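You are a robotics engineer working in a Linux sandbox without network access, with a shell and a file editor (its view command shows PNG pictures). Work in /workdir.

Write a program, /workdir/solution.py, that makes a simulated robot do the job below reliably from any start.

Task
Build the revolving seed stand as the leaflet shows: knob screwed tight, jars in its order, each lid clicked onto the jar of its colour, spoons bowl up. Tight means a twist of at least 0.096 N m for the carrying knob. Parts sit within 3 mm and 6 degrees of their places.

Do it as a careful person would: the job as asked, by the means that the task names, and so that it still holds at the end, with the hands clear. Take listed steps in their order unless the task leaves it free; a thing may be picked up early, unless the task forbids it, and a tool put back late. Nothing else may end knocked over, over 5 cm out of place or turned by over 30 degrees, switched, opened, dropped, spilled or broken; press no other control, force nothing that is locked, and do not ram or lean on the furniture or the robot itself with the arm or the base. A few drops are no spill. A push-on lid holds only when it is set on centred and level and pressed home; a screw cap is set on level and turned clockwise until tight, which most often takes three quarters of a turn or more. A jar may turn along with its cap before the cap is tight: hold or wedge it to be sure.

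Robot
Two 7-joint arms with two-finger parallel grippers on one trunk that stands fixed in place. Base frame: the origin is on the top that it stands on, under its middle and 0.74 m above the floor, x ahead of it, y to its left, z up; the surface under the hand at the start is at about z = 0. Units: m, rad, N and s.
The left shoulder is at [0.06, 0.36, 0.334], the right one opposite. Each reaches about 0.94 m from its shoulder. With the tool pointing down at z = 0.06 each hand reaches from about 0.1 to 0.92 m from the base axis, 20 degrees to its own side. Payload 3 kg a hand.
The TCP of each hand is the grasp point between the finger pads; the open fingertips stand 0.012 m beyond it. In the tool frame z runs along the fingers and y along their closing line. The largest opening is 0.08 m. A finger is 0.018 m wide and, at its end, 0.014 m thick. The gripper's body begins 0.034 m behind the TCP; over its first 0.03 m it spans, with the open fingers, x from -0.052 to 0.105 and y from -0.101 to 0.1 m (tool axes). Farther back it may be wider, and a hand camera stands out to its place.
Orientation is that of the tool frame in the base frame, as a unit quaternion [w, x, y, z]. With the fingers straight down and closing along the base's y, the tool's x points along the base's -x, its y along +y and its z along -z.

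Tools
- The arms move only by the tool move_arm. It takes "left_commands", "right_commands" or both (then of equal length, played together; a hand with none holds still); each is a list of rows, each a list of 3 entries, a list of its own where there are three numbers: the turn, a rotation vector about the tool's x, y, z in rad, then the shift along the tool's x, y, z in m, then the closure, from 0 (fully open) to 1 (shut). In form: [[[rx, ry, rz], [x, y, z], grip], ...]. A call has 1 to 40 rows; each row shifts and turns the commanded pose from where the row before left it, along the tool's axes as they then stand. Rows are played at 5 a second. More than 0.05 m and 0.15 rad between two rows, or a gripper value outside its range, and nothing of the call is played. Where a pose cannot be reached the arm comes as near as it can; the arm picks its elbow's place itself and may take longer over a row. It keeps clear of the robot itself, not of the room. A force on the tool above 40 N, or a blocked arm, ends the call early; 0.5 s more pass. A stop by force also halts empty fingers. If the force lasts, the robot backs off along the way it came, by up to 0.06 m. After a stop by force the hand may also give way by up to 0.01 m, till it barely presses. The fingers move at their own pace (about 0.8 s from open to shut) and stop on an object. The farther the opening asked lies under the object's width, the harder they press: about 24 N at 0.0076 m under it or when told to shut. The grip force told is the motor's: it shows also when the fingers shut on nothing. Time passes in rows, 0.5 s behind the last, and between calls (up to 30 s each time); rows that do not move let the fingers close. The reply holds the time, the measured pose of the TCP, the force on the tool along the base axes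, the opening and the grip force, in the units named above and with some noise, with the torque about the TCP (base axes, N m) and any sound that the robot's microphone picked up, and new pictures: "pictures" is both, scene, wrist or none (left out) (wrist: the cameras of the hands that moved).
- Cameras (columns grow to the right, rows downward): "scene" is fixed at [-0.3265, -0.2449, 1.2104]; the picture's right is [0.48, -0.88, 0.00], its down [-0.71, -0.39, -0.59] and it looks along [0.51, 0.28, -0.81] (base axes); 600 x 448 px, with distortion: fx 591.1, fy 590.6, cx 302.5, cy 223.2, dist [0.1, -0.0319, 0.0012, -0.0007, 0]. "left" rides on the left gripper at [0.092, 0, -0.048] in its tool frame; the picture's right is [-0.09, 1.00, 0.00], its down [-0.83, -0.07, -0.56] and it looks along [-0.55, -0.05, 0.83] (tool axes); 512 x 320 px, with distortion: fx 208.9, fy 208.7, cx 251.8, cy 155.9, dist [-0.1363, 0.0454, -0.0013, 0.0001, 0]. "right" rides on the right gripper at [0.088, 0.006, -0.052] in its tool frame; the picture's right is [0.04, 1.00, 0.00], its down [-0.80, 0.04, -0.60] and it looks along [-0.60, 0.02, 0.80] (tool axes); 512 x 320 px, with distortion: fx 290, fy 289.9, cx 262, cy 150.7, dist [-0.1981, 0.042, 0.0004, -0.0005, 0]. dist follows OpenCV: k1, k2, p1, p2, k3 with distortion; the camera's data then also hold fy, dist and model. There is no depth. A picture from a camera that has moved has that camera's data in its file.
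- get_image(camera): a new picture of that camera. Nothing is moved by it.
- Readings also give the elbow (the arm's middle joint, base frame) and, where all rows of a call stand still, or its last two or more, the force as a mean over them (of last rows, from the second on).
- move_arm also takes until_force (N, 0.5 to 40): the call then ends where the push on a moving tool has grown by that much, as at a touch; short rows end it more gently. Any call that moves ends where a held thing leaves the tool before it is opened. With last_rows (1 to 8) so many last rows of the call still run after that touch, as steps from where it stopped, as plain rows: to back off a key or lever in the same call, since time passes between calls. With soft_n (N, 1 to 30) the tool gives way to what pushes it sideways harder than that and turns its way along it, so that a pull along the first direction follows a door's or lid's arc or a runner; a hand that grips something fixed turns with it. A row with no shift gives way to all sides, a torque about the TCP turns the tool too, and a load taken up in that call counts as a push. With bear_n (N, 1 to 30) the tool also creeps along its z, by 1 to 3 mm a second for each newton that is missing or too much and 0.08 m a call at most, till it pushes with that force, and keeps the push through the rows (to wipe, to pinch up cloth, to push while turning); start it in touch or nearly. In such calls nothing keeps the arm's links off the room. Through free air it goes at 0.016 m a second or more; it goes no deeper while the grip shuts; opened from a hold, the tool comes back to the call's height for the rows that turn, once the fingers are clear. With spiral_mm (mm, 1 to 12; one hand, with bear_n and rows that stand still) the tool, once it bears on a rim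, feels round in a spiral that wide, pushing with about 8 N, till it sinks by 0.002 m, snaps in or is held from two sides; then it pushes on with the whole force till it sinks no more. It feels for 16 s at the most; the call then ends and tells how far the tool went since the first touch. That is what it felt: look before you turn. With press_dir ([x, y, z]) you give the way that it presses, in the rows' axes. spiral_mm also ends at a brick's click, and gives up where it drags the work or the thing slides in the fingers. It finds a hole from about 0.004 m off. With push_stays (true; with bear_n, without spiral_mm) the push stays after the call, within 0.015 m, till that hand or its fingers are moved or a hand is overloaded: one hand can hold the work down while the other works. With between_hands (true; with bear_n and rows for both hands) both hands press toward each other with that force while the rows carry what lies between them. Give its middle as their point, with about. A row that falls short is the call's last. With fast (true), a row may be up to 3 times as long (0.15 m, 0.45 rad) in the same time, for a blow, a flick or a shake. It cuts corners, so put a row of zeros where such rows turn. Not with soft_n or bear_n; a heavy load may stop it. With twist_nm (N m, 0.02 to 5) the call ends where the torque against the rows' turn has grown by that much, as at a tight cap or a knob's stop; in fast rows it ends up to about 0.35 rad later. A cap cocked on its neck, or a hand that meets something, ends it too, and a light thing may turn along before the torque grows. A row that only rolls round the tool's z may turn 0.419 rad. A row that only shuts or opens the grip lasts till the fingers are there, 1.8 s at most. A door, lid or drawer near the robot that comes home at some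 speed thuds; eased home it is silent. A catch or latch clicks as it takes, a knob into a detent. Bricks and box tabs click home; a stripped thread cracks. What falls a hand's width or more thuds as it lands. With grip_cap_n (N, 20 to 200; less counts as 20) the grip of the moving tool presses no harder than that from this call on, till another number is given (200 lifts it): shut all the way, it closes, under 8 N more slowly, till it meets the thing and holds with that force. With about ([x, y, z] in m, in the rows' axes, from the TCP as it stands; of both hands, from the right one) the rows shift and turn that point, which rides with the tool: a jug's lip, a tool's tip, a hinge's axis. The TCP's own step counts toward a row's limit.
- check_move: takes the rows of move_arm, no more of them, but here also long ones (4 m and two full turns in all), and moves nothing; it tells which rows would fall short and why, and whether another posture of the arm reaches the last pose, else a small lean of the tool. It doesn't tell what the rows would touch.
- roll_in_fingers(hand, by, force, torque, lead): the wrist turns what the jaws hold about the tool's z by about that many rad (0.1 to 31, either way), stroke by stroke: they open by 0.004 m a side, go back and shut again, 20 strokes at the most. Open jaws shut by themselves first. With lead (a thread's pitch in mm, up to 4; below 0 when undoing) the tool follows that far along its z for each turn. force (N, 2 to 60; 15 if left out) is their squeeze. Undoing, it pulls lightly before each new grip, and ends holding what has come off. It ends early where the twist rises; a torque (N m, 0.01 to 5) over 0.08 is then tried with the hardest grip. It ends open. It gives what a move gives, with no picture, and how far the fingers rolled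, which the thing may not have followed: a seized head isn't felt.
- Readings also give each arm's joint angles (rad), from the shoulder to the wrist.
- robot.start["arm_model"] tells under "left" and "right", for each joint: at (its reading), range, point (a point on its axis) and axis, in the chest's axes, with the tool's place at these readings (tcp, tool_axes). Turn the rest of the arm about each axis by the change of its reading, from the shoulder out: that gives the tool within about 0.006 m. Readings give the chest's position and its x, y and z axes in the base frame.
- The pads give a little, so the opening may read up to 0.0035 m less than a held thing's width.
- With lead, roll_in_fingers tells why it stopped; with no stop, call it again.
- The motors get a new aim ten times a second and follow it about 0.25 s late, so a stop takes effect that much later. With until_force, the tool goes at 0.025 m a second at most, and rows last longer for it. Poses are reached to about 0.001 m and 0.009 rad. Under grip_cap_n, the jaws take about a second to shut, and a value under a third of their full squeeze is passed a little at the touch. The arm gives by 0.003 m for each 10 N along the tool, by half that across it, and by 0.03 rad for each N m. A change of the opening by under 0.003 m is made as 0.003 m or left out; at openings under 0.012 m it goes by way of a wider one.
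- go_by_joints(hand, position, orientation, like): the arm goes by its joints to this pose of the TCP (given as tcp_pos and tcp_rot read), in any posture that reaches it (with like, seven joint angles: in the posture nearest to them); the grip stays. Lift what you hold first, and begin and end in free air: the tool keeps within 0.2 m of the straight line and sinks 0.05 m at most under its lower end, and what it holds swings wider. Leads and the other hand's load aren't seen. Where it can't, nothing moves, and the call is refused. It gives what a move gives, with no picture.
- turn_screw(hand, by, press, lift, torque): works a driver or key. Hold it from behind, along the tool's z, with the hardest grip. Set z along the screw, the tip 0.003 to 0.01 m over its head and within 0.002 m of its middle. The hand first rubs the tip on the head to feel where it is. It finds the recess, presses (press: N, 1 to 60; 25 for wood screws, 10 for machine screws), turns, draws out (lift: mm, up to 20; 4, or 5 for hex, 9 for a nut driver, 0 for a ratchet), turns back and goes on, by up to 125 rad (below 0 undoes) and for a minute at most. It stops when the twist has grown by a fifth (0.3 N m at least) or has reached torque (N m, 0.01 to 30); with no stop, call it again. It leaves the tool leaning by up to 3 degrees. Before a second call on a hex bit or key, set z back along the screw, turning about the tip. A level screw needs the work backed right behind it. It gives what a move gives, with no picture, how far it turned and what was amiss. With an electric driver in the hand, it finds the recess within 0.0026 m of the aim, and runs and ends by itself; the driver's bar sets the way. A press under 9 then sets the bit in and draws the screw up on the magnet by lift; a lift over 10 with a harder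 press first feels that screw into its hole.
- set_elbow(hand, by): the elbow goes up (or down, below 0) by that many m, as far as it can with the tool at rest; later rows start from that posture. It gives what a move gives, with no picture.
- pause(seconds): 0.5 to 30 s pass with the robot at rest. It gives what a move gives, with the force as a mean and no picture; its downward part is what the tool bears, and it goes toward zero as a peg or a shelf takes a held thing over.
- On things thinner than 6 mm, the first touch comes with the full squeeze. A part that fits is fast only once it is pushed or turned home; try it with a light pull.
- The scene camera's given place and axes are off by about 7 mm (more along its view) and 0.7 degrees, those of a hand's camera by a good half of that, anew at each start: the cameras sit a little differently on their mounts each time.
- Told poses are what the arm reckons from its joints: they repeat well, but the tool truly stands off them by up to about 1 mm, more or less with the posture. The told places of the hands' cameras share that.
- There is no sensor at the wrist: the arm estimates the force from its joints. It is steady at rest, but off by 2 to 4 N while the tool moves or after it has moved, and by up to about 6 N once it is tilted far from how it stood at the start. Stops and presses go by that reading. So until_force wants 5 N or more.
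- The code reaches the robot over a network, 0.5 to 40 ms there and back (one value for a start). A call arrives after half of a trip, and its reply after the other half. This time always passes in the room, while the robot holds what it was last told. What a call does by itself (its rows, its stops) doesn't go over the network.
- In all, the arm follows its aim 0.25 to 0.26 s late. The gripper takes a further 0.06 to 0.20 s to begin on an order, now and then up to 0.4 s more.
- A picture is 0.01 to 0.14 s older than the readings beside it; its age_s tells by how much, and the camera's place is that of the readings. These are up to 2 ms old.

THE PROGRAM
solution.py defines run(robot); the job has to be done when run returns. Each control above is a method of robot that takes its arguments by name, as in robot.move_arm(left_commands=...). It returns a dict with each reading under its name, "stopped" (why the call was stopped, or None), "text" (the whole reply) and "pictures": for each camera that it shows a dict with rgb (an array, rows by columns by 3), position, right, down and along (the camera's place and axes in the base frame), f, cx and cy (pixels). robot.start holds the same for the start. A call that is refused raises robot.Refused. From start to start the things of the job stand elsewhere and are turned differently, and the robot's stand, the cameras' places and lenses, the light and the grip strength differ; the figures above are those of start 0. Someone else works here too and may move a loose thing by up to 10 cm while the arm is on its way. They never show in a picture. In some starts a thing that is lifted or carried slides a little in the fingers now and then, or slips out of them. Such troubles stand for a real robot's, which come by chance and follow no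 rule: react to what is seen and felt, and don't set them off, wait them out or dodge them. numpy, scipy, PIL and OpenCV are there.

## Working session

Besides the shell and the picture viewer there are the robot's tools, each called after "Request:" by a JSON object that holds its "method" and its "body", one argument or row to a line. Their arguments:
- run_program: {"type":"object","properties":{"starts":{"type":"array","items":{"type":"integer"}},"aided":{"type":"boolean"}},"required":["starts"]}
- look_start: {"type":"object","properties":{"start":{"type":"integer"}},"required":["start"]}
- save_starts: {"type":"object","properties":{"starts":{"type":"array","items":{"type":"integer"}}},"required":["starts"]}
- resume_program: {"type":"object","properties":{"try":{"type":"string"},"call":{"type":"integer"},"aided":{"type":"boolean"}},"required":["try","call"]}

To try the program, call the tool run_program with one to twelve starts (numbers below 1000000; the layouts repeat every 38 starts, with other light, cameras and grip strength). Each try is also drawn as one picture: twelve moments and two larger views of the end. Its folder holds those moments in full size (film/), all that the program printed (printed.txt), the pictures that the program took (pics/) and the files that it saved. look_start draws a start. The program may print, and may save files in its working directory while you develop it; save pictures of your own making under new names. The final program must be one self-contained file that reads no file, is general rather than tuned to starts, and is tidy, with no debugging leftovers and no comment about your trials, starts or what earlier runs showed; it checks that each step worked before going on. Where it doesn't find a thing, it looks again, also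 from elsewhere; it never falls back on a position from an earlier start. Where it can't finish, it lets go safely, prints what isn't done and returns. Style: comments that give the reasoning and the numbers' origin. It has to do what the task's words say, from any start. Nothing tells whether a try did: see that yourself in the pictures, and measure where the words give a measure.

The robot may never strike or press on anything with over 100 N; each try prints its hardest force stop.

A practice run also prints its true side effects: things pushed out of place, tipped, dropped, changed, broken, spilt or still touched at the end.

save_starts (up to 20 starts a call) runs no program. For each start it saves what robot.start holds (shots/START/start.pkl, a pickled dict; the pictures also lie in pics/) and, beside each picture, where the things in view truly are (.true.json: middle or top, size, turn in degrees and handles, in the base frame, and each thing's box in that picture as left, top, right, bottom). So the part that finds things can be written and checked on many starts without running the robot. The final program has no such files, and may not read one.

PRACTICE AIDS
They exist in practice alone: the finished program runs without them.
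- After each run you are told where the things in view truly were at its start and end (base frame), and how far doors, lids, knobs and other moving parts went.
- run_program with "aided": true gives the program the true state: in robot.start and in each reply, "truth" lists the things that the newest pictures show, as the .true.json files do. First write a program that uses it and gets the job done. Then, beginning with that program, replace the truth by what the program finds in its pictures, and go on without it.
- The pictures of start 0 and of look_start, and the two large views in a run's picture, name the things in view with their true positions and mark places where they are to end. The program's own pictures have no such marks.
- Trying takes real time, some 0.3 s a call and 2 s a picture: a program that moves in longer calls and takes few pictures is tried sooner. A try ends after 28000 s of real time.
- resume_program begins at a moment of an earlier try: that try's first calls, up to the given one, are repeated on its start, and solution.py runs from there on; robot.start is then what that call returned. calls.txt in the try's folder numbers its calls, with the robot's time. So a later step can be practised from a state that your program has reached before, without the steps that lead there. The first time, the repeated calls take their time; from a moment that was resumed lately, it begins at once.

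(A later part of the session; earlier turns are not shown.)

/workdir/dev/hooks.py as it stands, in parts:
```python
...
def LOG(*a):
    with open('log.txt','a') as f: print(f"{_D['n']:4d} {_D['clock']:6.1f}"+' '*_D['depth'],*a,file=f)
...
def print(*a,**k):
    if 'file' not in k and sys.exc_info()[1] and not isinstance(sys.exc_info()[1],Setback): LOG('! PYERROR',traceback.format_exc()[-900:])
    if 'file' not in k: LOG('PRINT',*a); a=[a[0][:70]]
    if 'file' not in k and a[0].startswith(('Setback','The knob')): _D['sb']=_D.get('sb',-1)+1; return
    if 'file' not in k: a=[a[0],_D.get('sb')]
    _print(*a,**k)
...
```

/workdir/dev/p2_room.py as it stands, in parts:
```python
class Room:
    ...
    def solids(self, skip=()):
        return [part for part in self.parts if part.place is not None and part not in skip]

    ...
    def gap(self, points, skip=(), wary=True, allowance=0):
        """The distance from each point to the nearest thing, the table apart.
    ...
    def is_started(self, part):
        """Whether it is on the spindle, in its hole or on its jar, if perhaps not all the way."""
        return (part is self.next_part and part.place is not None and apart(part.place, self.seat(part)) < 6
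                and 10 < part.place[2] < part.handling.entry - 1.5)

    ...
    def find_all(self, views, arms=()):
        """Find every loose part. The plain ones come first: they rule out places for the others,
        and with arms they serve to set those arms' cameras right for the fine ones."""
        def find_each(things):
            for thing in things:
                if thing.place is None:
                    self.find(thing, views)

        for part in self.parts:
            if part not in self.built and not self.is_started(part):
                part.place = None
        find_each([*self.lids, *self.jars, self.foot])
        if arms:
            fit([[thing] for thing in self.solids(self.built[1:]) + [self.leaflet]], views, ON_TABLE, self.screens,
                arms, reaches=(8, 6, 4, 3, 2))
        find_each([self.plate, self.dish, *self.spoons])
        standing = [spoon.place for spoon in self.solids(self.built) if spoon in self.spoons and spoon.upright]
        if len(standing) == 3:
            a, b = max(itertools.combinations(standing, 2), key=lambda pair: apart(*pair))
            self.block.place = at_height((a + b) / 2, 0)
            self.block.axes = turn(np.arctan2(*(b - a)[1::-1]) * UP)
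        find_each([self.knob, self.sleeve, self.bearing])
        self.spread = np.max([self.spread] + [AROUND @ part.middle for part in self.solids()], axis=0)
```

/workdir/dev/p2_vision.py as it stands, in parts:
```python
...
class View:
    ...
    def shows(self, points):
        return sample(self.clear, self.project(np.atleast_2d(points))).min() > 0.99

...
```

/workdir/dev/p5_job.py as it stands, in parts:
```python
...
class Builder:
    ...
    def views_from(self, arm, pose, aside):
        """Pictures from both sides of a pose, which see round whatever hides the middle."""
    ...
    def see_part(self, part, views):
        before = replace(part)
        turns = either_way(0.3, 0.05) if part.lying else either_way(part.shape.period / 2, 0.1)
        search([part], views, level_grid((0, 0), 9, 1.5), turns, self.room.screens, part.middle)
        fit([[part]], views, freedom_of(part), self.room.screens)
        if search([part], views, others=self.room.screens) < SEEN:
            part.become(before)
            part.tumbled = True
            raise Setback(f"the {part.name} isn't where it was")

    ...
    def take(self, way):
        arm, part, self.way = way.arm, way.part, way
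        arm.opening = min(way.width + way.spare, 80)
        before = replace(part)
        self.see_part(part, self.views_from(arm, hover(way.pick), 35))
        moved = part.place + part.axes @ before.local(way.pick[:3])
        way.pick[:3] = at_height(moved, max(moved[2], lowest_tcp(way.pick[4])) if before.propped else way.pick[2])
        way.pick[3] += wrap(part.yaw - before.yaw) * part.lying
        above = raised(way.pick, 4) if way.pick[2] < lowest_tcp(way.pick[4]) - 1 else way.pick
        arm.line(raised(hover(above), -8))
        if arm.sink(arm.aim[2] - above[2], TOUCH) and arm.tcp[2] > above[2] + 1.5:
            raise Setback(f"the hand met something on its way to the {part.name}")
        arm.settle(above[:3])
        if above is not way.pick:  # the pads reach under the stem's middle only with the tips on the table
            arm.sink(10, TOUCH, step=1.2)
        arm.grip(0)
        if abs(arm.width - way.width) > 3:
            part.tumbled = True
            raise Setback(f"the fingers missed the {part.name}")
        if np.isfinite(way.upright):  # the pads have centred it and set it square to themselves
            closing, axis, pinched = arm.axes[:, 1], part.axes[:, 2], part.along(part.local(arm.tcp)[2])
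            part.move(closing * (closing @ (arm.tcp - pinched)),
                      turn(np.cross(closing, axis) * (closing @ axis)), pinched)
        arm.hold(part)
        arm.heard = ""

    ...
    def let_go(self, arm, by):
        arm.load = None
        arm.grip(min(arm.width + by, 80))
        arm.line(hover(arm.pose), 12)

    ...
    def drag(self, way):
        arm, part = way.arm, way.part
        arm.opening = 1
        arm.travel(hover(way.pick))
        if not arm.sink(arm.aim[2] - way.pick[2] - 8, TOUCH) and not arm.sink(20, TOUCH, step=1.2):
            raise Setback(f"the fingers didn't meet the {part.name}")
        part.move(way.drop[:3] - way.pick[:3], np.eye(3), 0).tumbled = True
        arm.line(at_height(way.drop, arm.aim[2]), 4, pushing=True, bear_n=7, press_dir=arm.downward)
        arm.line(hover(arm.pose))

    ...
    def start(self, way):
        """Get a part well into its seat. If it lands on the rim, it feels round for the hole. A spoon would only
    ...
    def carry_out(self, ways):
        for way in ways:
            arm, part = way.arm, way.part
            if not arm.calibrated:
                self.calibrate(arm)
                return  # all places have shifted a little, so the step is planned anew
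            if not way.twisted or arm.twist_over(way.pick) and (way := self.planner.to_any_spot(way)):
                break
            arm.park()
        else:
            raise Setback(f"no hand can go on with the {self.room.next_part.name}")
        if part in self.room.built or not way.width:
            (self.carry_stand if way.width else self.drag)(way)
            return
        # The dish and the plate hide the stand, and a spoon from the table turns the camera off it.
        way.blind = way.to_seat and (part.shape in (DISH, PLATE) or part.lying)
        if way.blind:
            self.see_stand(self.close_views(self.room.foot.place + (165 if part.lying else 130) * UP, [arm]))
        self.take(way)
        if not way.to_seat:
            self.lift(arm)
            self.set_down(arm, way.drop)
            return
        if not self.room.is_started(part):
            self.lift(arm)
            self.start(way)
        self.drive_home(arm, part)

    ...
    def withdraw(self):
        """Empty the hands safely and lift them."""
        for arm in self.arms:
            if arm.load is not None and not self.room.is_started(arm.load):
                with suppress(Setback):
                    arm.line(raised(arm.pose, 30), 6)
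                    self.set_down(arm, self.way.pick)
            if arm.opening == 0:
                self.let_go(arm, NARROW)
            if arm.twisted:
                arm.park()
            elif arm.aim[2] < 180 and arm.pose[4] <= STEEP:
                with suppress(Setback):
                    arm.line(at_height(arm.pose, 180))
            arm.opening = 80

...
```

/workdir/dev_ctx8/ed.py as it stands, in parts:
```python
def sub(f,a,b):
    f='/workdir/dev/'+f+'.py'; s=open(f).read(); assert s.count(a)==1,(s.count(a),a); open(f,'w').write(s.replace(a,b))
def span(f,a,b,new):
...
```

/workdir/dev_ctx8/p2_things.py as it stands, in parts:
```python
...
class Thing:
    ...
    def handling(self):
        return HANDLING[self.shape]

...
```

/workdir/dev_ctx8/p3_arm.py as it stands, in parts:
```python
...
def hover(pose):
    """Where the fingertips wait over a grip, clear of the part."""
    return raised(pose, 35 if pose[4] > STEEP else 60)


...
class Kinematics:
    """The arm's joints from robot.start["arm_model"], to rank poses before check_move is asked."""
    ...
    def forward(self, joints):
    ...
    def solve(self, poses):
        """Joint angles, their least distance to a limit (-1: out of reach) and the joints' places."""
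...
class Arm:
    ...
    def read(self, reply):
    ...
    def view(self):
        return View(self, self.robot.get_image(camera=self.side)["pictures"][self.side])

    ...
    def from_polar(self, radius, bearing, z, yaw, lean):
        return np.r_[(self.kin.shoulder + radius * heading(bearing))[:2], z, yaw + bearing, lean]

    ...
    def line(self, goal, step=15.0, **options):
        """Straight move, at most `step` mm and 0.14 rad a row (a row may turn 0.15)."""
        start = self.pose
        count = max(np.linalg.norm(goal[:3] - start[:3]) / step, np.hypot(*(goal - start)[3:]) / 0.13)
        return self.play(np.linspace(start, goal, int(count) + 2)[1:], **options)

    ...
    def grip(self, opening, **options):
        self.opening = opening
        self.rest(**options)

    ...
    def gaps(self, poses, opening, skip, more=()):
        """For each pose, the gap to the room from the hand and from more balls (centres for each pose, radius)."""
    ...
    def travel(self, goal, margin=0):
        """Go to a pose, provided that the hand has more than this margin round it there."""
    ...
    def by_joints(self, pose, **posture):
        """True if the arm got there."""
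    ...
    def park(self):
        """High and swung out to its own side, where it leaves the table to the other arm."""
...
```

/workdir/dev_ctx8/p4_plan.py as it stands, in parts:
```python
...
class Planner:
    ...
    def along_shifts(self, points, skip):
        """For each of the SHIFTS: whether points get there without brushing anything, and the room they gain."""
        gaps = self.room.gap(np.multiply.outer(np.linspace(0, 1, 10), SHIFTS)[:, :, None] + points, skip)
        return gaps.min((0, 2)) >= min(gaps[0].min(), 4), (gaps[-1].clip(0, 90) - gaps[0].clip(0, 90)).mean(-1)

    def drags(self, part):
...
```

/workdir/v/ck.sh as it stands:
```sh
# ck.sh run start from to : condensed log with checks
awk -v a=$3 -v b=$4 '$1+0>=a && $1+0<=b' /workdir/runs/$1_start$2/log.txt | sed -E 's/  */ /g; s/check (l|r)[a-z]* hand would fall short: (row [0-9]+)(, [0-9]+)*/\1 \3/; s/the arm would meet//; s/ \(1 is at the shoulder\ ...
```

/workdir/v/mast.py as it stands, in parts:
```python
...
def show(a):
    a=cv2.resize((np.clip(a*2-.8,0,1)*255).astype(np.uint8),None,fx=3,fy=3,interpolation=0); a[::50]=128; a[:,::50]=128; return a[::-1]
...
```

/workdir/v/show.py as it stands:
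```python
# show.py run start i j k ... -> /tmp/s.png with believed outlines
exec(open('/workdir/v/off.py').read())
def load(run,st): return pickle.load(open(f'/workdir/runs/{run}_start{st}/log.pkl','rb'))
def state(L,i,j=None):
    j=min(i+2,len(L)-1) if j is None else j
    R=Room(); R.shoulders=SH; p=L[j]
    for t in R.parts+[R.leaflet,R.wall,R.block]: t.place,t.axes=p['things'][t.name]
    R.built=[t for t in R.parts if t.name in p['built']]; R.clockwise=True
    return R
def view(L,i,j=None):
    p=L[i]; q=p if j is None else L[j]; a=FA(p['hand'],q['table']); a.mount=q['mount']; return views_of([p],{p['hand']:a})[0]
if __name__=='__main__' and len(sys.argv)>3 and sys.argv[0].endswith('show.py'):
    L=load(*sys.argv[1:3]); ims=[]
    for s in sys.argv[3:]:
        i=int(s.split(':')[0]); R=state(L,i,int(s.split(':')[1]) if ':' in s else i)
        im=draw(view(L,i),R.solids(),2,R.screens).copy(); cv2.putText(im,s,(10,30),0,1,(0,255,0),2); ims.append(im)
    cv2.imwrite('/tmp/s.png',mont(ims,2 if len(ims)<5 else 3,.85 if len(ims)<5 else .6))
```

View /tmp/s.png

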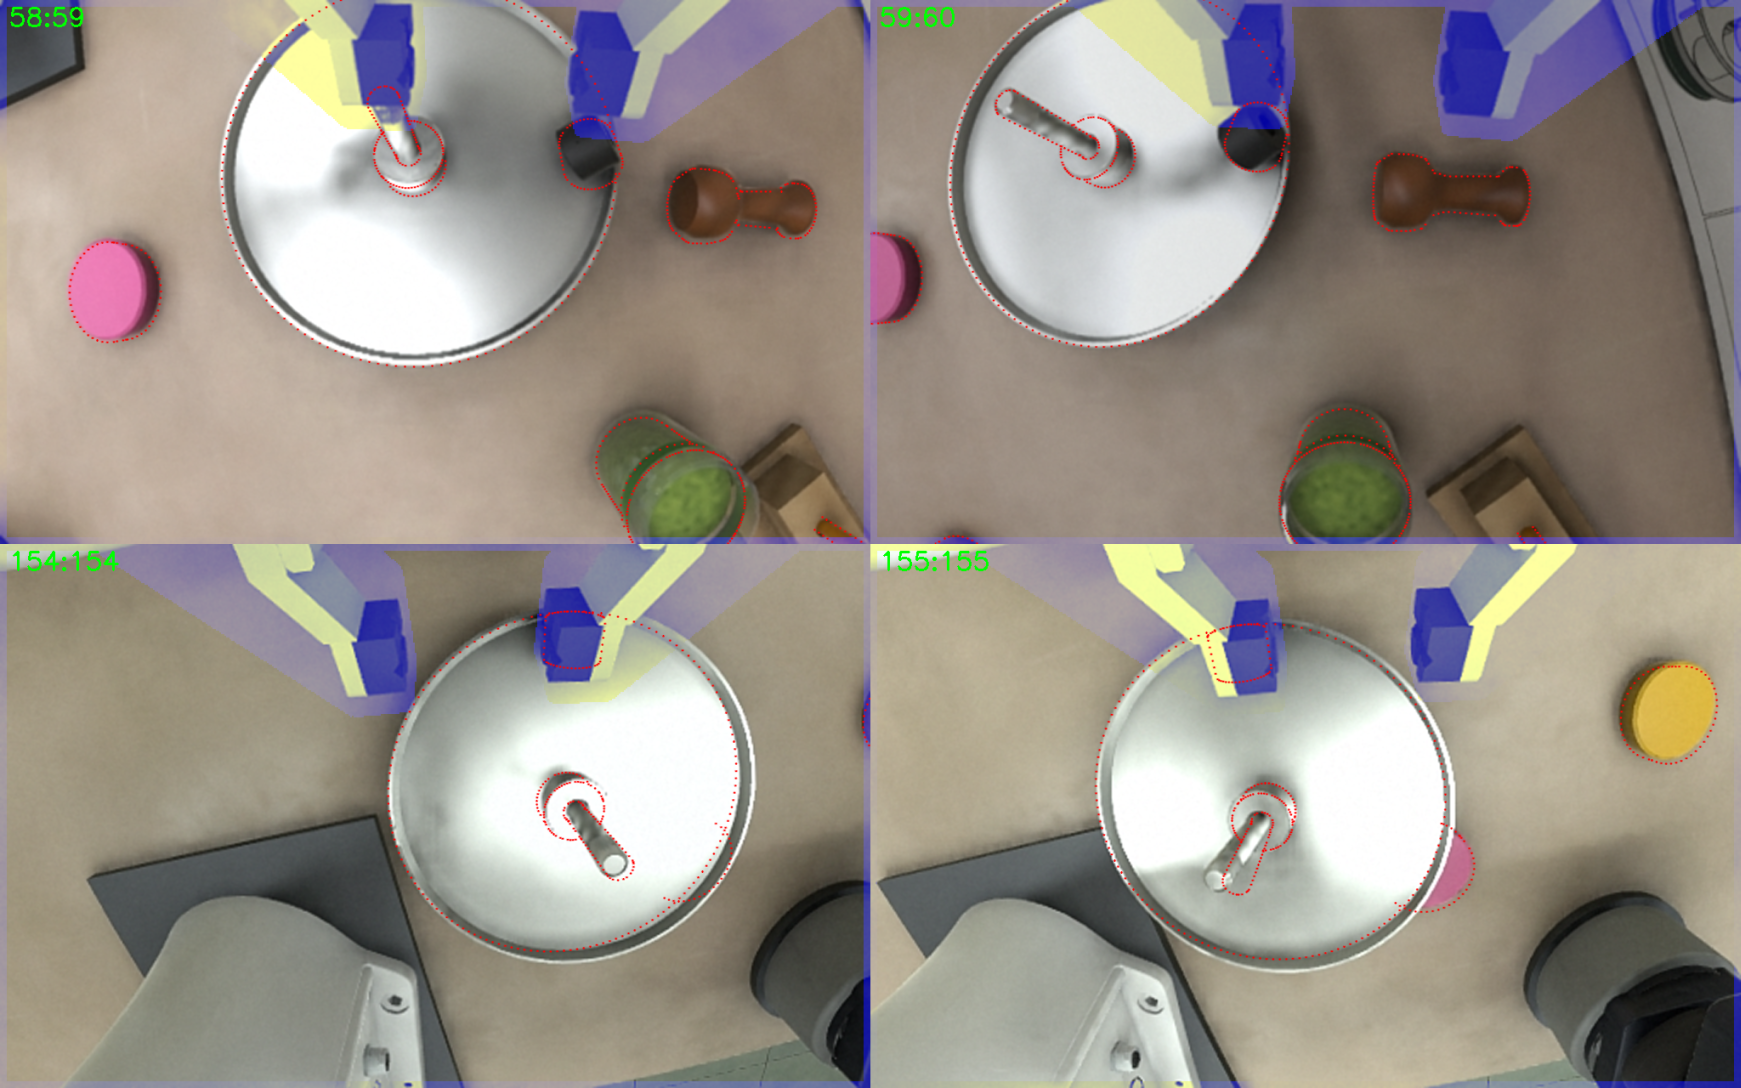

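```bash
cd /workdir && cat > /tmp/e3.py <<'EOF'
import sys; sys.path.insert(0,'/workdir/dev'); from ed import *
sub('p5_job','''        before = replace(part)
        self.see_part(part, self.views_from(arm, hover(way.pick), 35))
''','''        before, views = replace(part), self.views_from(arm, hover(way.pick), 35)
        if not all(view.shows(part.middle) for view in views):  # a finger is in the way
            views.append(arm.view())
        self.see_part(part, views)
''')
sub('p5_job','''        if abs(arm.width - way.width) > 3:
            part.tumbled = True
''','''        # A stubby part that is only to be put elsewhere may as well be held end to end.
        if abs(arm.width - way.width) > 3 and (way.to_seat or abs(arm.width - part.shape.height) > 1.5):
            part.tumbled = True
''')
sub('p4_plan','''        return gaps.min((0, 2)) >= min(gaps[0].min(), 4), (gaps[-1].clip(0, 90) - gaps[0].clip(0, 90)).mean(-1)
''','''        brushing = (gaps < 4).sum(-1)  # some may do so at first, but never more of them later on
        return (np.diff(brushing, axis=0) <= 0).all(0), (gaps[-1].clip(0, 90) - gaps[0].clip(0, 90)).mean(-1)
''')
sub('p2_room','''            if part not in self.built and not self.is_started(part):
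                part.place = None
''','''            if part in self.solids(self.built) and not self.is_started(part):
                part.place, part.tumbled = None, part.tumbled or part.propped
''')
sub('p5_job','''            if arm.load is not None and not self.room.is_started(arm.load):
                with suppress(Setback):
''','''            if arm.load is not None and not self.room.is_started(arm.load):
                arm.load.tumbled = True
                with suppress(Setback):
''')
EOF
python3 /tmp/e3.py; sh v/ck.sh 045 10 1000 2600 | grep -E 'take ===|STAND|DRAG|see_tumbled| ! ' | sed 's/ the / /g; s/score.*//' | cut -c1-140 | head -32
```

```text
1130 1007.1 > take === green jar left [ 148.4 -166.3 57. -0. 0. ] -> [444.3 140.5 86.3 -0.3 0. ] seat=True
1201 1063.8 > take === pink jar right [321.9 -23.3 57. -0.8 0. ] -> [369.5 136.7 86.3 3.6 0. ] seat=True
1218 1087.1 ! approach pink jar slipped out of fingers 
1224 1102.1 ! go_by_joints right [-2.69 1.46 2.39 2.63 -0.78 1.83 0.89] clock: 1102.1
1272 1160.4 ! see_tumbled right arm LIMIT 45 N 
1321 1223.5 < see_tumbled pink jar[356.7 40.1 0. ]t0.0 err[-0.3 -0.9 0. ]T0
1341 1235.8 > take === pink jar right [356.7 40.1 57. 0.5 0. ] -> [373.2 186.5 86.3 2.3 0. ] seat=True
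1412 1299.1 > take === yellow jar left [ 280.3 -173.4 57. 0. 0. ] -> [447.4 176.3 86.3 0.5 0. ] seat=True
1431 1321.9 ! approach yellow jar slipped out of fingers 
1480 1378.3 < see_tumbled yellow jar[429.4 30.9 21. ]t90.0 err[ 0.1 -1. 0.3]T90
1541 1388.7 > take === yellow jar left [452.1 52. 21. -0.8 0.6] -> [312. -87. 21.1 0.8 0.6] seat=False
1553 1408.1 ! take fingers missed yellow jar 
1596 1473.2 ! see_tumbled left arm LIMIT 88 N 
1637 1530.7 ! see_tumbled left arm LIMIT 84 N 
1678 1590.5 ! see_tumbled left arm LIMIT 82 N 
1725 1653.7 < see_tumbled yellow jar[443.2 53.4 21. ]t90.0 err[-0. 0.1 0.3]T90
1786 1663.0 > take === yellow jar left [470. 69.1 21. -1. 0.6] -> [315. -90. 21.1 0.8 0.6] seat=False
1800 1685.2 ! take fingers missed yellow jar 
1843 1744.8 ! see_tumbled left arm LIMIT 61 N 
1884 1802.8 ! see_tumbled left arm LIMIT 61 N 
1925 1862.9 ! see_tumbled left arm LIMIT 46 N 
1966 1922.4 ! see_tumbled left arm LIMIT 50 N 
2007 1977.7 ! see_tumbled left arm LIMIT 55 N 
2048 2031.8 ! see_tumbled left arm LIMIT 49 N 
2089 2091.7 ! see_tumbled left arm LIMIT 56 N 
```

```bash
cd /workdir && (sh v/ck.sh 045 10 1543 1554; sh v/ck.sh 045 10 1588 1596; sh v/ck.sh 045 10 1796 1800; sh v/ck.sh 045 11 890 896) | cut -c1-150 | grep -v "short by"
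```

```text
1543 1400.0 . l 31 [478.4 75.5 79.3] F [-3. 1. -2.] M -0.37 w 79.6 0.0 
1544 1400.0 . pic 150
1546 1401.2 . l 3 [426.2 27.4 78.6] F [-3. 1. -3.] M -0.4 w 79.6 0.0 
1547 1401.2 . pic 151
1549 1402.1 . l 2 [452.7 51.7 78.9] F [-4. 2. -4.] M -0.26 w 79.6 0.0 
1549 1402.1 < see_part 0.45 yellow jar[428.8 30.2 21. ]t90.0 err[ 0.3 -2.7 0.3]T90
1550 1403.0 . l 1 [453.5 49.9 71.8] F [-2. 3. -1.] M -0.26 w 79.6 0.0 
1551 1405.8 . l 11 {uf7} [453.2 50.3 19.1] F [-2. 3. -3.] M -0.3 w 79.6 0.1 
1552 1406.5 . l 1 [452.2 50. 18.9] F [-3. 3. -3.] M -0.39 w 79.6 0.0 
1553 1408.1 . l 1 [452.4 50. 18.8] F [-4. 2. -2.] M -0.54 w 46.9 35.0 
1553 1408.1 ! take the fingers missed the yellow jar score 0.45 yellow jar[428.8 30.2 21. ]t90.0 err[ 0.3 -2.7 0.3]T90
1553 1408.1 PRINT Setback: the fingers missed the yellow jar.
1554 1409.5 . l 1 [452.4 50. 18.8] F [-4. 2. -2.] M -0.53 w 55.9 0.1 
1588 1440.7 . pic 161
1588 1440.7 < see_on_seat False 0.45 yellow jar[443.2 180.5 18.7]t2.7 err[-26.2 110.2 28.7]T90
1588 1440.7 < see_stand 0.62 foot[407.3 160. 0.7]t0.3 err[ 0.3 -1.2 1.2]T0 plate yaw -98.1 t0.0 [-0.12 -0.39 59.69]
1588 1440.7 < sight yellow jar [(0.38, [471, 66, 21], 90), (0.18, [465, 61, 21], 90), (0.14, [465, 59, 21], 90)]
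1588 1440.7 < find_all 
1590 1466.9 . r 5 [ 255.3 -560.8 377.8] F [0. 1. 2.] M 0.0 w 19.9 0.0 
1596 1473.2 . l 27 [435. 101.5 142.3] F [-1. 1. 0.] M -0.24 w 80.0 0.1 LIMIT 88 N 
1596 1473.2 ! see_tumbled the left arm LIMIT 88 N 
1596 1473.2 PRINT Setback: the left arm LIMIT 88 N 
1796 1681.5 . l 11 {uf7} [470.5 66.6 19.9] F [-3. 0. -2.] M -0.44 w 79.6 0.1 
1797 1682.2 . l 1 [469.4 66.7 18.7] F [-2. 0. -2.] M -0.38 w 79.6 0.1 
1798 1682.9 . l 1 [470.3 67.9 19.8] F [-3. 0. -2.] M -0.33 w 79.6 0.2 
1799 1683.6 . l 1 [469.6 66.7 19.7] F [-4. 0. -2.] M -0.34 w 79.6 0.0 
1800 1685.2 . l 1 [470.1 66.7 19.6] F [-2. 2. -2.] M -0.19 w 46.7 34.7 
1800 1685.2 ! take the fingers missed the yellow jar score 0.34 yellow jar[445.4 48.2 21. ]t90.0 err[-0.1 -1.9 0.3]T90
1800 1685.2 PRINT Setback: the fingers missed the yellow jar.
 891 851.3 . l 2 [ 113. -152.1 107.8] F [-2. 0. 1.] M -0.06 w 58.8 0.1 
 891 851.3 < see_part 0.66 green jar[ 112.1 -151.7 -0. ]t0.0 err[ 0.1 -1.7 0.2]T0
 892 852.0 . l 1 [ 112.2 -151.9 99.5] F [-1. 1. 2.] M -0.16 w 58.8 0.1 
 893 854.7 . l 11 {uf7} [ 112.9 -151.5 48. ] F [-2. 1. 1.] M -0.15 w 58.8 0.2 
 894 855.4 . l 1 [ 112.9 -151.3 48. ] F [-2. 1. 1.] M -0.16 w 58.8 0.0 
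 895 856.1 . l 1 [ 112.1 -152. 48. ] F [-1. 2. 2.] M -0.18 w 58.8 0.1 
 896 857.4 . l 1 [ 111.4 -151.7 47.9] F [-1. 1. 1.] M -0.12 w 0.0 19.7 
 896 857.4 ! take the fingers missed the green jar score 0.66 green jar[ 112.1 -151.7 -0. ]t0.0 err[ 0.1 -1.7 0.2]T0
 896 857.4 PRINT Setback: the fingers missed the green jar.
```

```bash
cd /workdir && cat > /tmp/e4.py <<'EOF'
import sys; sys.path.insert(0,'/workdir/dev'); from ed import *
sub('p5_job','''        # A stubby part that is only to be put elsewhere may as well be held end to end.
        if abs(arm.width - way.width) > 3 and (way.to_seat or abs(arm.width - part.shape.height) > 1.5):
''','''        # Only to put it elsewhere, any hold will do: end to end, or with a pad in a jar's mouth.
        narrowest = way.width if way.to_seat else min(part.handling.width, part.shape.height)
        if not narrowest - 3 < arm.width < way.width + 3:
''')
sub('p5_job','''        arm.grip(min(arm.width + by, 80))
        arm.line(hover(arm.pose), 12)''','''        arm.grip(min(max(arm.width, self.way.width) + by, 80))
        arm.line(hover(arm.pose), 12)''')
sub('p5_job','''        arm, part, self.way = way.arm, way.part, way
''','''        arm, part = way.arm, way.part
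''')
sub('p5_job','''        if part in self.room.built or not way.width:
''','''        self.way = way
        if part in self.room.built or not way.width:
''')
EOF
python3 /tmp/e4.py; sh v/ck.sh 045 9 1640 2580 | grep -E 'take ===|STAND|DRAG|see_tumbled| ! ' | sed 's/ the / /g; s/score.*//' | cut -c1-140; sh v/ck.sh 045 9 2108 2122 | grep -v "short by" | cut -c1-150
```

```text
1658 1497.9 > take === pink lid left [383.2 10.2 15.9 0.5 0.4] -> [ 367.2 -151.7 98.9 -1. 0.4] seat=True
1666 1507.5 ! see_part pink lid isn't where it was 
1713 1571.5 < see_tumbled pink lid[416.3 -24.8 12. ]t180.0 err[ 25.3 -37.8 -15.1]T51
1764 1580.3 > take === pink lid left [416.3 -24.8 16.2 -1.6 -0.4] -> [378. 108. 24.9 1. 1. ] seat=False
1803 1631.2 < see_tumbled pink lid[370.5 106.7 23.3]t90.0 err[-1.1 -0.2 0.6]T92
1865 1638.3 > take === pink lid left [366.9 101.8 23.3 -2.2 0.9] -> [369. 117. 16.3 -1.3 -0.5] seat=False
1873 1653.4 ! see_part pink lid isn't where it was 
1892 1669.1 ! go_by_joints left [ 0.06 -1.16 -0.61 2.68 -0.56 1.55 0.59] clock: 1669.1
1923 1712.1 < see_tumbled pink lid[349.3 82.6 12. ]t180.0 err[ 0.3 -0.4 0.3]T180
1986 1719.0 > take === pink lid right [349.3 82.6 16.2 2.1 -0.4] -> [348. 111. 24.9 -0.8 1. ] seat=False
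2011 1762.7 ! go_by_joints right [ 0.28 -1.31 -0.72 2.65 -0.69 1.7 0.76] clock: 1762.7
2025 1774.1 < see_tumbled pink lid[340.7 109. 23.3]t90.0 err[ 0.5 -0.6 0.6]T92
2096 1781.4 > take === pink lid right [336.5 113.4 23.3 2.3 0.8] -> [333. 114. 16.3 1.6 -0.5] seat=False
2115 1811.0 ! set_down right arm stopped in row 5 (right hand): arm was blocked (forearm on something outside) 
2174 1886.8 < see_tumbled pink lid[339.4 107.8 23.3]t90.0 err[ 0.2 -0.9 0.6]T92
2246 1894.1 > take === pink lid right [335.2 112.1 23.3 2.3 0.8] -> [339. 117. 16.3 1.6 -0.5] seat=False
2268 1920.5 ! set_down right arm stopped in row 2 (right hand): arm was blocked (forearm on something outside) 
2325 1994.8 < see_tumbled pink lid[322.5 142.6 12. ]t180.0 err[-12.5 30.6 -51.7]T92
2383 2002.4 > take === pink lid right [322.5 142.6 16.2 1.6 -0.4] -> [333. 162. 24.9 -0.8 1. ] seat=False
2408 2044.1 ! go_by_joints right [ 0.03 -1.15 -0.59 2.68 -0.54 1.54 0.58] clock: 2044.1
2422 2056.1 < see_tumbled pink lid[334.5 166. 23.3]t90.0 err[ 0.6 -0.5 0.6]T92
2490 2063.7 > take === pink lid right [330.6 170.5 23.3 2.3 0.6] -> [330. 174. 16.3 1.8 -0.5] seat=False
2516 2106.2 ! go_by_joints right [-2.72 1.44 2.39 2.63 -0.77 1.81 0.87] clock: 2106.2
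2531 2119.1 < see_tumbled pink lid[331.1 163.7 -0. ]t0.0 err[-0.9 0.7 0.3]T0
2555 2126.8 > take === pink lid right [331.1 163.7 13.5 0. 0. ] -> [ 368.7 -152.6 96.5 -0.8 0. ] seat=True
2571 2146.9 ! approach pink lid slipped out of fingers 
2108 1800.4 . r 1 [334.7 115.7 74. ] F [-3. 2. -1.] M 0.1 w 64.0 0.0 
2109 1803.2 . r 11 {uf7} [335.1 115.4 22. ] F [-3. 2. -1.] M -0.09 w 64.0 0.1 
2110 1804.8 . r 1 [335.1 115.4 22. ] F [-3. 2. -1.] M -0.09 w 46.2 34.3 
2111 1806.5 . r 6 [335. 116.1 56.8] F [-3. 2. -1.] M 0.06 w 46.2 33.9 
2111 1806.5 > see_load [4.05 0. 4.65] [-0.7 -0. -0.71]
2112 1806.5 . pic 209
2112 1806.5 < see_load 0.42 [ 4.18 -0.09 4.87] [-0.7 0.01 -0.71] pink lid[339.5 111.6 58. ]t89.9 err[-0.7 1.8 0.4]T92
2114 1809.7 . r 13 [332.8 114.1 49.4] F [-3. 3. -1.] M -0.09 w 46.2 33.9 
2115 1811.0 . r 7 {uf7} [328. 118.7 41. ] F [-0. 2. -1.] M 0.08 w 46.2 34.0 the right forearm leant on something, up to 45 N | hardest press of base, 
2115 1811.0 ! set_down the right arm stopped in row 5 (right hand): the arm was blocked (forearm on something outside) score 0.42 pink lid[339.8 111.2
2115 1811.0 PRINT Setback: the right arm stopped in row 5 (right hand): the arm was blocked (forearm on something outside).
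2116 1812.7 . r 6 [328.9 117.9 71.5] F [-1. 2. -0.] M -0.04 w 46.2 33.9 the right forearm leant on something, up to 8 N | hardest press of base, trunk
2118 1815.8 . r 13 [336.1 115.3 56.4] F [-2. 3. 0.] M -0.04 w 45.6 31.5 hardest press of base, trunk or arm so far: 44 N
2119 1816.5 . r 1 [336.1 115.1 56.5] F [-2. 3. 0.] M -0.06 w 45.6 31.7 hardest press of base, trunk or arm so far: 44 N
2120 1817.2 . r 1 [336.1 115.1 56.5] F [-2. 3. 0.] M -0.04 w 45.6 32.1 hardest press of base, trunk or arm so far: 44 N
2121 1817.9 . r 1 [335.2 116. 56.3] F [-2. 2. -2.] M -0.05 w 45.6 32.2 hardest press of base, trunk or arm so far: 44 N
2122 1819.8 . r 7 {uf7} [335.1 116.1 26.9] F [-3. 3. -1.] M -0.02 w 45.6 32.0 hardest press of base, trunk or arm so far: 44 N
```

```bash
cd /workdir && grep -E "^ *2115" runs/045_start9/calls.txt | cut -c1-200; grep -c "leant on" runs/0[34]*_start*/log.txt | grep -v ":0"; cat > /tmp/t.py <<'EOF'
exec(open('/workdir/v/show.py').read().split("if __name__")[0])
S=pickle.load(open('/workdir/shots/9/start.pkl','rb'))
K=Kinematics(S['arm_model']['right'],S['chest position'])
j,s,p=K.solve(np.array([333,114,46,1.6,-0.5])); print(j,s); print(p[0].round())
L=load('045','9'); R=state(L,209,209)
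for t in R.solids(): print(t.name,t.place.round(),end='; ')
print(); 
for sh in (0,.2,.4,.6): q=p[0,4]+sh*(p[0,3]-p[0,4]); print(q.round(),R.gap(q))
print(K.points.round(), K.axes.round(2))
EOF
python3 /tmp/t.py; ls runs/045_start9/film | head -20
```

```text
2115 1811.0 s move_arm
runs/045_start11/log.txt:2
runs/045_start9/log.txt:4
[[ 1.12  0.52  0.    2.2   1.71  0.23 -2.14]] [0.8]
[[  60. -360.  334.]
 [  60. -360.  334.]
 [ 128. -219.  608.]
 [ 160. -154.  567.]
 [ 261.   54.  250.]
 [ 261.   54.  250.]
 [ 334.   66.  134.]]
foot [ 343. -118.    1.]; bearing [ 343. -118.   18.]; dish [ 343. -118.   27.]; sleeve [ 343. -118.   45.]; plate [ 343. -118.   60.]; knob [ 343. -118.   80.]; green jar [359. -80.  30.]; pink jar [ 370. -152.   29.]; yellow jar [ 300. -121.   30.]; green lid [359. -80.  83.]; pink lid [339. 112.  58.]; yellow lid [485.  39.  12.]; spoon 1 [ 435. -276.    8.]; spoon 2 [ 431. -377.    8.]; spoon 3 [ 432. -326.    8.]; 
[261.  54. 250.] 125.45256029245226
[240.  13. 314.] 188.84778870958434
[220. -29. 377.] 252.24301712671638
[200. -71. 441.] 248.50671819227753
[[  60. -360.  334.]
 [  60. -360.  334.]
 [-154. -273.  549.]
 [-103. -296.  610.]
 [ 257. -448.  573.]
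 [ 257. -448.  573.]
 [ 338. -482.  466.]] [[ 0.    0.    1.  ]
 [ 0.38  0.93  0.  ]
 [-0.68  0.28  0.68]
 [ 0.39  0.92  0.02]
 [ 0.88 -0.37 -0.3 ]
 [ 0.38  0.92 -0.  ]
 [-0.   -0.   -1.  ]]
00_0s.png
01_84s.png
02_198s.png
03_320s.png
04_627s.png
05_970s.png
06_1334s.png
07_1833s.png
08_2504s.png
09_2928s.png
10_3427s.png
11_3803s.png
```

```bash
cd /workdir; cat dev/t_probe3.py dev/mk.sh; grep -B4 -A1 "leant on" runs/045_start11/log.txt | sed -E 's/ +/ /g' | cut -c1-170 | head -12; grep -h "go_by_joints" runs/045_start*/log.txt | sed -E 's/.*go_by_joints //; s/ +/ /g; s/clock.*//' | tr '\n' ' '
```

```text
def _run(robot):
    b=Builder(robot); room=b.room; b.survey(0)
    part=min(room.lids,key=lambda p:p.place[0])
    for i in range(7):
        for a in b.arms: a.park()
        if part.place[0]>150: break
        for t in room.solids():
            if t.tumbled: b.see_tumbled(t)
        for a in b.arms: a.park()
        b.carry_out(b.planner.ways(part,next_up=False))
cd /workdir; cat dev/p1_base.py dev/p2_things.py dev/p2_vision.py dev/p2_room.py dev/p3_arm.py dev/p4_plan.py dev/p5_job.py > final.py
if [ "$1" = final ]; then cp final.py solution.py; else cat final.py dev/hooks.py > solution.py; echo "$1" >> solution.py; fi
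python3 -c "import solution"; wc -l final.py
 603 501.7 > see_load [35.85 0. 29.9 ] [-0.78 -0. -0.62]
 604 501.7 . pic 61
 604 501.7 < see_load 0.76 [35.89 -0.11 30.17] [-0.78 0. -0.62] knob[ 316.8 -102.3 47.2]t86.0 err[-0.2 -1.2 0.4]T85
 606 505.2 . l 14 [ 300.4 -147.2 74.7] F [-0. 1. 2.] M -0.2 w 28.8 25.8 
 607 507.1 . l 7 {'until_force': 7} [ 300.2 -147.5 44.8] F [-1. -0. 3.] M -0.19 w 28.8 26.4 the left wrist leant on something, up to 7 N
 608 508.3 . l 5 {'until_force': 7} [ 298.9 -147.9 43. ] F [-1. -0. 3.] M -0.11 w 28.8 26.0 the left wrist leant on something, up to 10 N | stopped in row 3 (left hand): 
 609 509.2 . l 1 [ 299.5 -146.8 43. ] F [-0. 0. 2.] M -0.13 w 46.8 0.0 
right [ 0.22 -1.27 -0.69 2.66 -0.65 1.65 0.71]  left [-2.65 1.49 2.38 2.62 -0.8 1.87 0.92]  left [-2.75 1.44 2.4 2.64 -0.76 1.8 0.86]  left [-2.55 1.59 2.38 2.61 -0.85 1.96 1. ]  right [ 1.61 1.08 -2.6 2.68 0.47 1.49 -0.5 ]  right [-2.69 1.46 2.39 2.63 -0.78 1.83 0.89]  left [-2.72 1.43 2.38 2.64 -0.77 1.79 0.86]  left [-2.62 1.53 2.37 2.63 -0.83 1.89 0.95]  left [-2.72 1.44 2.38 2.65 -0.78 1.8 0.87]  left [-2.64 1.52 2.37 2.64 -0.83 1.88 0.94]  left [-2.56 1.59 2.36 2.62 -0.86 1.95 1. ]  left [-2.66 1.5 2.37 2.64 -0.82 1.86 0.92]  right [-2.73 1.44 2.38 2.65 -0.78 1.79 0.87]  right [-2.73 1.44 2.38 2.65 -0.78 1.8 0.87]  left [-2.72 1.45 2.38 2.65 -0.79 1.81 0.88]  right [-2.72 1.44 2.38 2.65 -0.79 1.8 0.87]  right [ 0.07 -1.18 -0.63 2.69 -0.58 1.55 0.61]  right [ 0.09 -1.18 -0.64 2.68 -0.58 1.56 0.62]  right [-2.67 1.49 2.37 2.64 -0.81 1.84 0.92]  right [-2.75 1.42 2.39 2.65 -0.76 1.78 0.85]  right [ 0.01 -1.15 -0.6 2.7 -0.54 1.52 0.57]  right [-2.75 1.43 2.38 2.66 -0.78 1.78 0.85]  right [ 0.4 0.42 0.99 2.22 -0.53 0.75 1.49]  right [-2.55 1.59 2.37 2.61 -0.85 1.96 1. ]  right [-2.57 1.58 2.37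 2.62 -0.85 1.94 0.99]  right [-2.55 1.59 2.37 2.62 -0.85 1.96 1. ]  right [-2.56 1.59 2.36 2.62 -0.86 1.95 0.99]  right [-2.56 1.6 2.37 2.62 -0.85 1.96 1. ]  right [-2.56 1.59 2.36 2.62 -0.86 1.95 1. ]  right [-2.56 1.6 2.37 2.62 -0.85 1.96 1. ]  right [-2.56 1.59 2.37 2.62 -0.85 1.96 1. ]  right [-2.71 1.43 2.38 2.63 -0.78 1.8 0.87]  right [ 0.01 -1.14 -0.59 2.69 -0.53 1.52 0.56]  right [ 0.03 -1.15 -0.6 2.69 -0.55 1.53 0.57]  left [-2.74 1.42 2.39 2.64 -0.76 1.79 0.85]  right [-2.72 1.44 2.39 2.63 -0.77 1.81 0.87]  right [ 0.29 -1.33 -0.73 2.67 -0.71 1.69 0.78]  left [-2.72 1.45 2.38 2.64 -0.78 1.81 0.88]  left [-2.65 1.51 2.37 2.63 -0.81 1.87 0.94]  right [-2.68 1.48 2.36 2.64 -0.81 1.84 0.91]  left [-2.69 1.49 2.38 2.65 -0.8 1.84 0.9 ]  right [-2.56 1.6 2.37 2.62 -0.86 1.96 1. ]  left [-2.73 1.45 2.38 2.65 -0.78 1.8 0.87]  left [-2.57 1.59 2.37 2.63 -0.85 1.94 0.99]  left [-2.73 1.45 2.38 2.65 -0.79 1.8 0.87]  left [-2.71 1.46 2.37 2.64 -0.79 1.82 0.89]  left [-2.72 1.46 2.38 2.65 -0.78 1.81 0.88]  left [-1.93 -1.24 2.72 0.45 0.64 2.28 -2.82]  left [-2.63 1.52 2.37 2.63 -0.83 1.88 0.94]  right [ 1.61 1.09 -2.59 2.7 0.49 1.48 -0.51]  right [ 0.63 -0.27 -0.12 2.23 -0.03 1.28 0.03]  right [-1.02 -0.42 1.97 2.22 0.55 0.83 -0.37]  right [ 0.3 -1.34 -0.73 2.66 -0.71 1.7 0.78]  left [-2.73 1.45 2.39 2.65 -0.78 1.8 0.87]  left [-0.8 -0.92 -0. 2.73 0. 1.33 -0.01]  left [-1.54 1.38 1.71 2.58 -0.92 1.6 -1.84]  left [-2.71 1.46 2.38 2.64 -0.79 1.82 0.89]  left [-2.73 1.43 2.4 2.63 -0.76 1.81 0.87]  left [-2.73 1.43 2.4 2.63 -0.76 1.81 0.87]  right [-2.71 1.44 2.39 2.63 -0.77 1.81 0.88]  left [-2.72 1.45 2.38 2.65 -0.78 1.81 0.88]  left [-2.56 1.6 2.36 2.62 -0.86 1.96 1. ]  right [-2.7 1.45 2.37 2.63 -0.79 1.82 0.89]  left [-2.74 1.43 2.38 2.65 -0.77 1.78 0.86]  left [-2.59 1.57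 2.37 2.63 -0.84 1.93 0.98]  left [-2.74 1.43 2.38 2.65 -0.77 1.78 0.86]  left [-2.73 1.43 2.38 2.64 -0.78 1.79 0.87]  left [ 0.22 -1.27 -0.69 2.66 -0.65 1.66 0.72]  left [-2.59 1.55 2.38 2.61 -0.83 1.93 0.97]  left [ 0.04 -1.14 -0.6 2.67 -0.54 1.54 0.58]  left [-2.72 1.44 2.39 2.63 -0.77 1.81 0.87]  left [ 0.06 -1.16 -0.61 2.68 -0.56 1.55 0.59]  right [ 0.28 -1.31 -0.72 2.65 -0.69 1.7 0.76]  right [ 0.03 -1.15 -0.59 2.68 -0.54 1.54 0.58]  right [-2.72 1.44 2.39 2.63 -0.77 1.81 0.87]  left [-2.67 1.46 2.39 2.62 -0.79 1.85 0.91]  left [ 0.06 -1.16 -0.61 2.68 -0.56 1.56 0.6 ]  left [-2.71 1.44 2.39 2.63 -0.77 1.81 0.88]  left [-2.72 1.42 2.4 2.63 -0.76 1.8 0.87]  left [-1.74 -0.9 2.85 1.31 -0.09 1.14 -1. ]  left [-2.72 1.43 2.39 2.63 -0.77 1.8 0.87]  
```

```bash
cd /workdir && cat > dev/t_probe5.py <<'EOF'
def _run(robot):
    b=Builder(robot); l,r=b.arms; P=lambda *a:LOG('PP',*a)
    P(r.kin.low,r.kin.high); l.park()
    def reset():
        g=r.from_polar(450,0.3,300,0,0); r.by_joints(g,like=r.kin.solve(g)[0][0].tolist())
    for rad,z in ((280,380),(300,380),(320,380),(340,380),(280,430),(300,420)):
        for st in ((450,0.9,200,0,0),(380,0.2,200,1,0.36)):
            reset(); r.travel(r.from_polar(*st)); g=r.from_polar(rad,-0.8,z,0,0); r.travel(g); P(rad,z,r.joints,r.kin.solve(g)[0][0][3].round(2))
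    for a,c in (([335,116,200,2.3,0.79],[333,114,200,1.6,-0.52]),([335,116,200,2.3,0.79],[333,114,200,1.3,-0.7]),([335,-50,200,2.3,0.79],[333,-50,200,0.5,-0.8])):
        reset(); r.travel(np.array(a)); P('a',r.joints); r.travel(np.array(c)); P('b',r.joints,r.kin.solve(np.array(c))[0][0],r.kin.forward(r.joints[None])[2][0,3])
        x=robot.set_elbow(hand='right',by=0.2); r.read(x); P('c',r.joints,r.tcp,[t for t in x['text'].split('\n') if not t.startswith(('left','right_','chest'))])
    reset()
EOF
sh dev/mk.sh "$(cat dev/t_probe5.py)"
```

```text
2044 final.py
```

Request:
{"method": "run_program", "body": {
  "starts": [9],
  "aided": true
}}

```text
start 9: the program ran to its end; ended at 183 s after 81 calls; force stops 0; side effects: none; picture: runs/046_start9/film.png
truly, at the start (base frame, m): iron stand foot middle [0.343, -0.115, 0.043], turned -100.0 degrees; thrust bearing middle [0.067, -0.076, 0.003], turned -32.0 degrees; turning dish middle [0.362, 0.38, 0.007], turned -113.0 degrees; spacer sleeve middle [0.301, -0.363, 0.005], turned -58.0 degrees; jar plate middle [0.322, 0.071, 0.008], turned 77.0 degrees; green seed jar middle [0.183, -0.091, 0.029], turned 75.0 degrees; yellow seed jar middle [0.217, -0.223, 0.029], turned -104.0 degrees; pink seed jar middle [0.397, -0.463, 0.029], turned -111.0 degrees; seed spoon middle [0.434, -0.277, 0.057], turned -92.0 degrees; seed spoon middle [0.433, -0.323, 0.056], turned -49.0 degrees; seed spoon middle [0.431, -0.377, 0.057], turned -92.0 degrees; carrying knob middle [0.328, -0.22, 0.012], turned -12.0 degrees; green jar lid middle [0.487, 0.092, 0.004], turned 142.0 degrees; yellow jar lid middle [0.458, -0.145, 0.004], turned -74.0 degrees; pink jar lid middle [0.24, -0.124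, 0.004], turned 51.0 degrees; leaflet middle [0.63, -0.101, 0.13], turned -97.0 degrees
truly, at the end (base frame, m): iron stand foot middle [0.343, -0.115, 0.043], turned -100.0 degrees; thrust bearing middle [0.067, -0.076, 0.003], turned -32.0 degrees; turning dish middle [0.362, 0.38, 0.007], turned -113.0 degrees; spacer sleeve middle [0.301, -0.363, 0.005], turned -58.0 degrees; jar plate middle [0.322, 0.071, 0.008], turned 77.0 degrees; green seed jar middle [0.183, -0.091, 0.029], turned 75.0 degrees; yellow seed jar middle [0.217, -0.223, 0.029], turned -104.0 degrees; pink seed jar middle [0.397, -0.463, 0.029], turned -111.0 degrees; seed spoon middle [0.434, -0.277, 0.057], turned -92.0 degrees; seed spoon middle [0.433, -0.323, 0.056], turned -49.0 degrees; seed spoon middle [0.431, -0.377, 0.057], turned -92.0 degrees; carrying knob middle [0.328, -0.22, 0.012], turned -12.0 degrees; green jar lid middle [0.487, 0.092, 0.004], turned 142.0 degrees; yellow jar lid middle [0.458, -0.145, 0.004], turned -74.0 degrees; pink jar lid middle [0.24, -0.124, 0.004], turned 51.0 degrees; leaflet middle [0.63, -0.101, 0.13], turned -97.0 degrees
```

```bash
cd /workdir && grep -E "PP|CRASH|Error" runs/046_start9/log.txt | sed -E 's/ +/ /g' | cut -c1-330
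```

```text
 0 0.0 PP [-2.86 -1.73 -2.86 0.1 -2.86 -0.58 -3.65] [2.86 1.73 2.86 3.04 2.86 3.12 2.08]
 7 15.7 PP 280 380 [-0.38 -0.97 -0.34 2.72 -0.28 1.37 0.28] 2.71
 12 26.2 PP 280 380 [-0.45 -0.95 -0.28 2.71 -0.23 1.37 0.24] 2.71
 17 38.2 PP 300 380 [-0.37 -0.9 -0.35 2.68 -0.27 1.34 0.27] 2.67
 22 49.9 PP 300 380 [-0.43 -0.88 -0.3 2.68 -0.24 1.32 0.23] 2.67
 27 60.6 PP 320 380 [-0.35 -0.83 -0.37 2.63 -0.28 1.31 0.27] 2.63
 32 70.8 PP 320 380 [-0.41 -0.81 -0.33 2.63 -0.24 1.3 0.23] 2.63
 37 83.6 PP 340 380 [-0.34 -0.75 -0.39 2.59 -0.27 1.27 0.25] 2.58
 42 95.2 PP 340 380 [-0.39 -0.74 -0.34 2.59 -0.24 1.26 0.23] 2.58
 47 107.1 PP 280 430 [-0.32 -0.98 -0.33 2.58 -0.27 1.51 0.31] 2.58
 52 117.6 PP 280 430 [-0.42 -0.95 -0.27 2.59 -0.21 1.49 0.24] 2.58
 57 128.2 PP 300 420 [-0.33 -0.9 -0.35 2.57 -0.27 1.44 0.29] 2.57
 62 138.4 PP 300 420 [-0.4 -0.89 -0.29 2.58 -0.23 1.43 0.25] 2.57
 65 145.9 PP a [ 0.86 0.45 0.45 1.9 -0.83 1.45 -0.62]
 67 149.0 PP b [ 0.23 0.17 0.85 2.45 0.79 0.19 -1.31] [ 1.09 0.11 0. 2.41 1.02 0.29 -1.45] [ 149.35 -275.43 636.61]
 68 149.8 PP c [ 0.23 0.17 0.85 2.45 0.79 0.19 -1.3 ] [332.6 113.3 200.6] ['clock: 149.8', 'right hand out of reach, approached as far as the arm can: row 1']
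 71 157.8 PP a [ 0.87 0.45 0.44 1.9 -0.83 1.45 -0.61]
 73 162.1 PP b [-0.11 0.52 1.33 2.48 0.98 -0.38 -1.36] [ 1.17 0.15 0. 2.33 1.92 0.09 -2.02] [ 242.48 -299.51 598.13]
 74 164.2 PP c [ 0.14 0.28 0.8 2.59 -0.28 -0.3 -0.14] [332.1 115.2 199.9] ['clock: 164.2', 'right hand out of reach, approached as far as the arm can: row 1']
 77 172.6 PP a [ 0.67 0.03 0.44 2.47 -0.81 1.17 -0.65]
 79 178.4 PP b [-0.52 -0.23 1.7 2.99 0.55 -0.57 0.18] [ 0.79 -0.22 0. 2.75 -2.24 0.27 2.46] [ 29.52 -248.07 639.3 ]
 80 179.2 PP c [-0.52 -0.23 1.69 2.99 0.55 -0.56 0.18] [333.7 -49.3 200.7] ['clock: 179.2', 'right hand out of reach, approached as far as the arm can: row 1']
```

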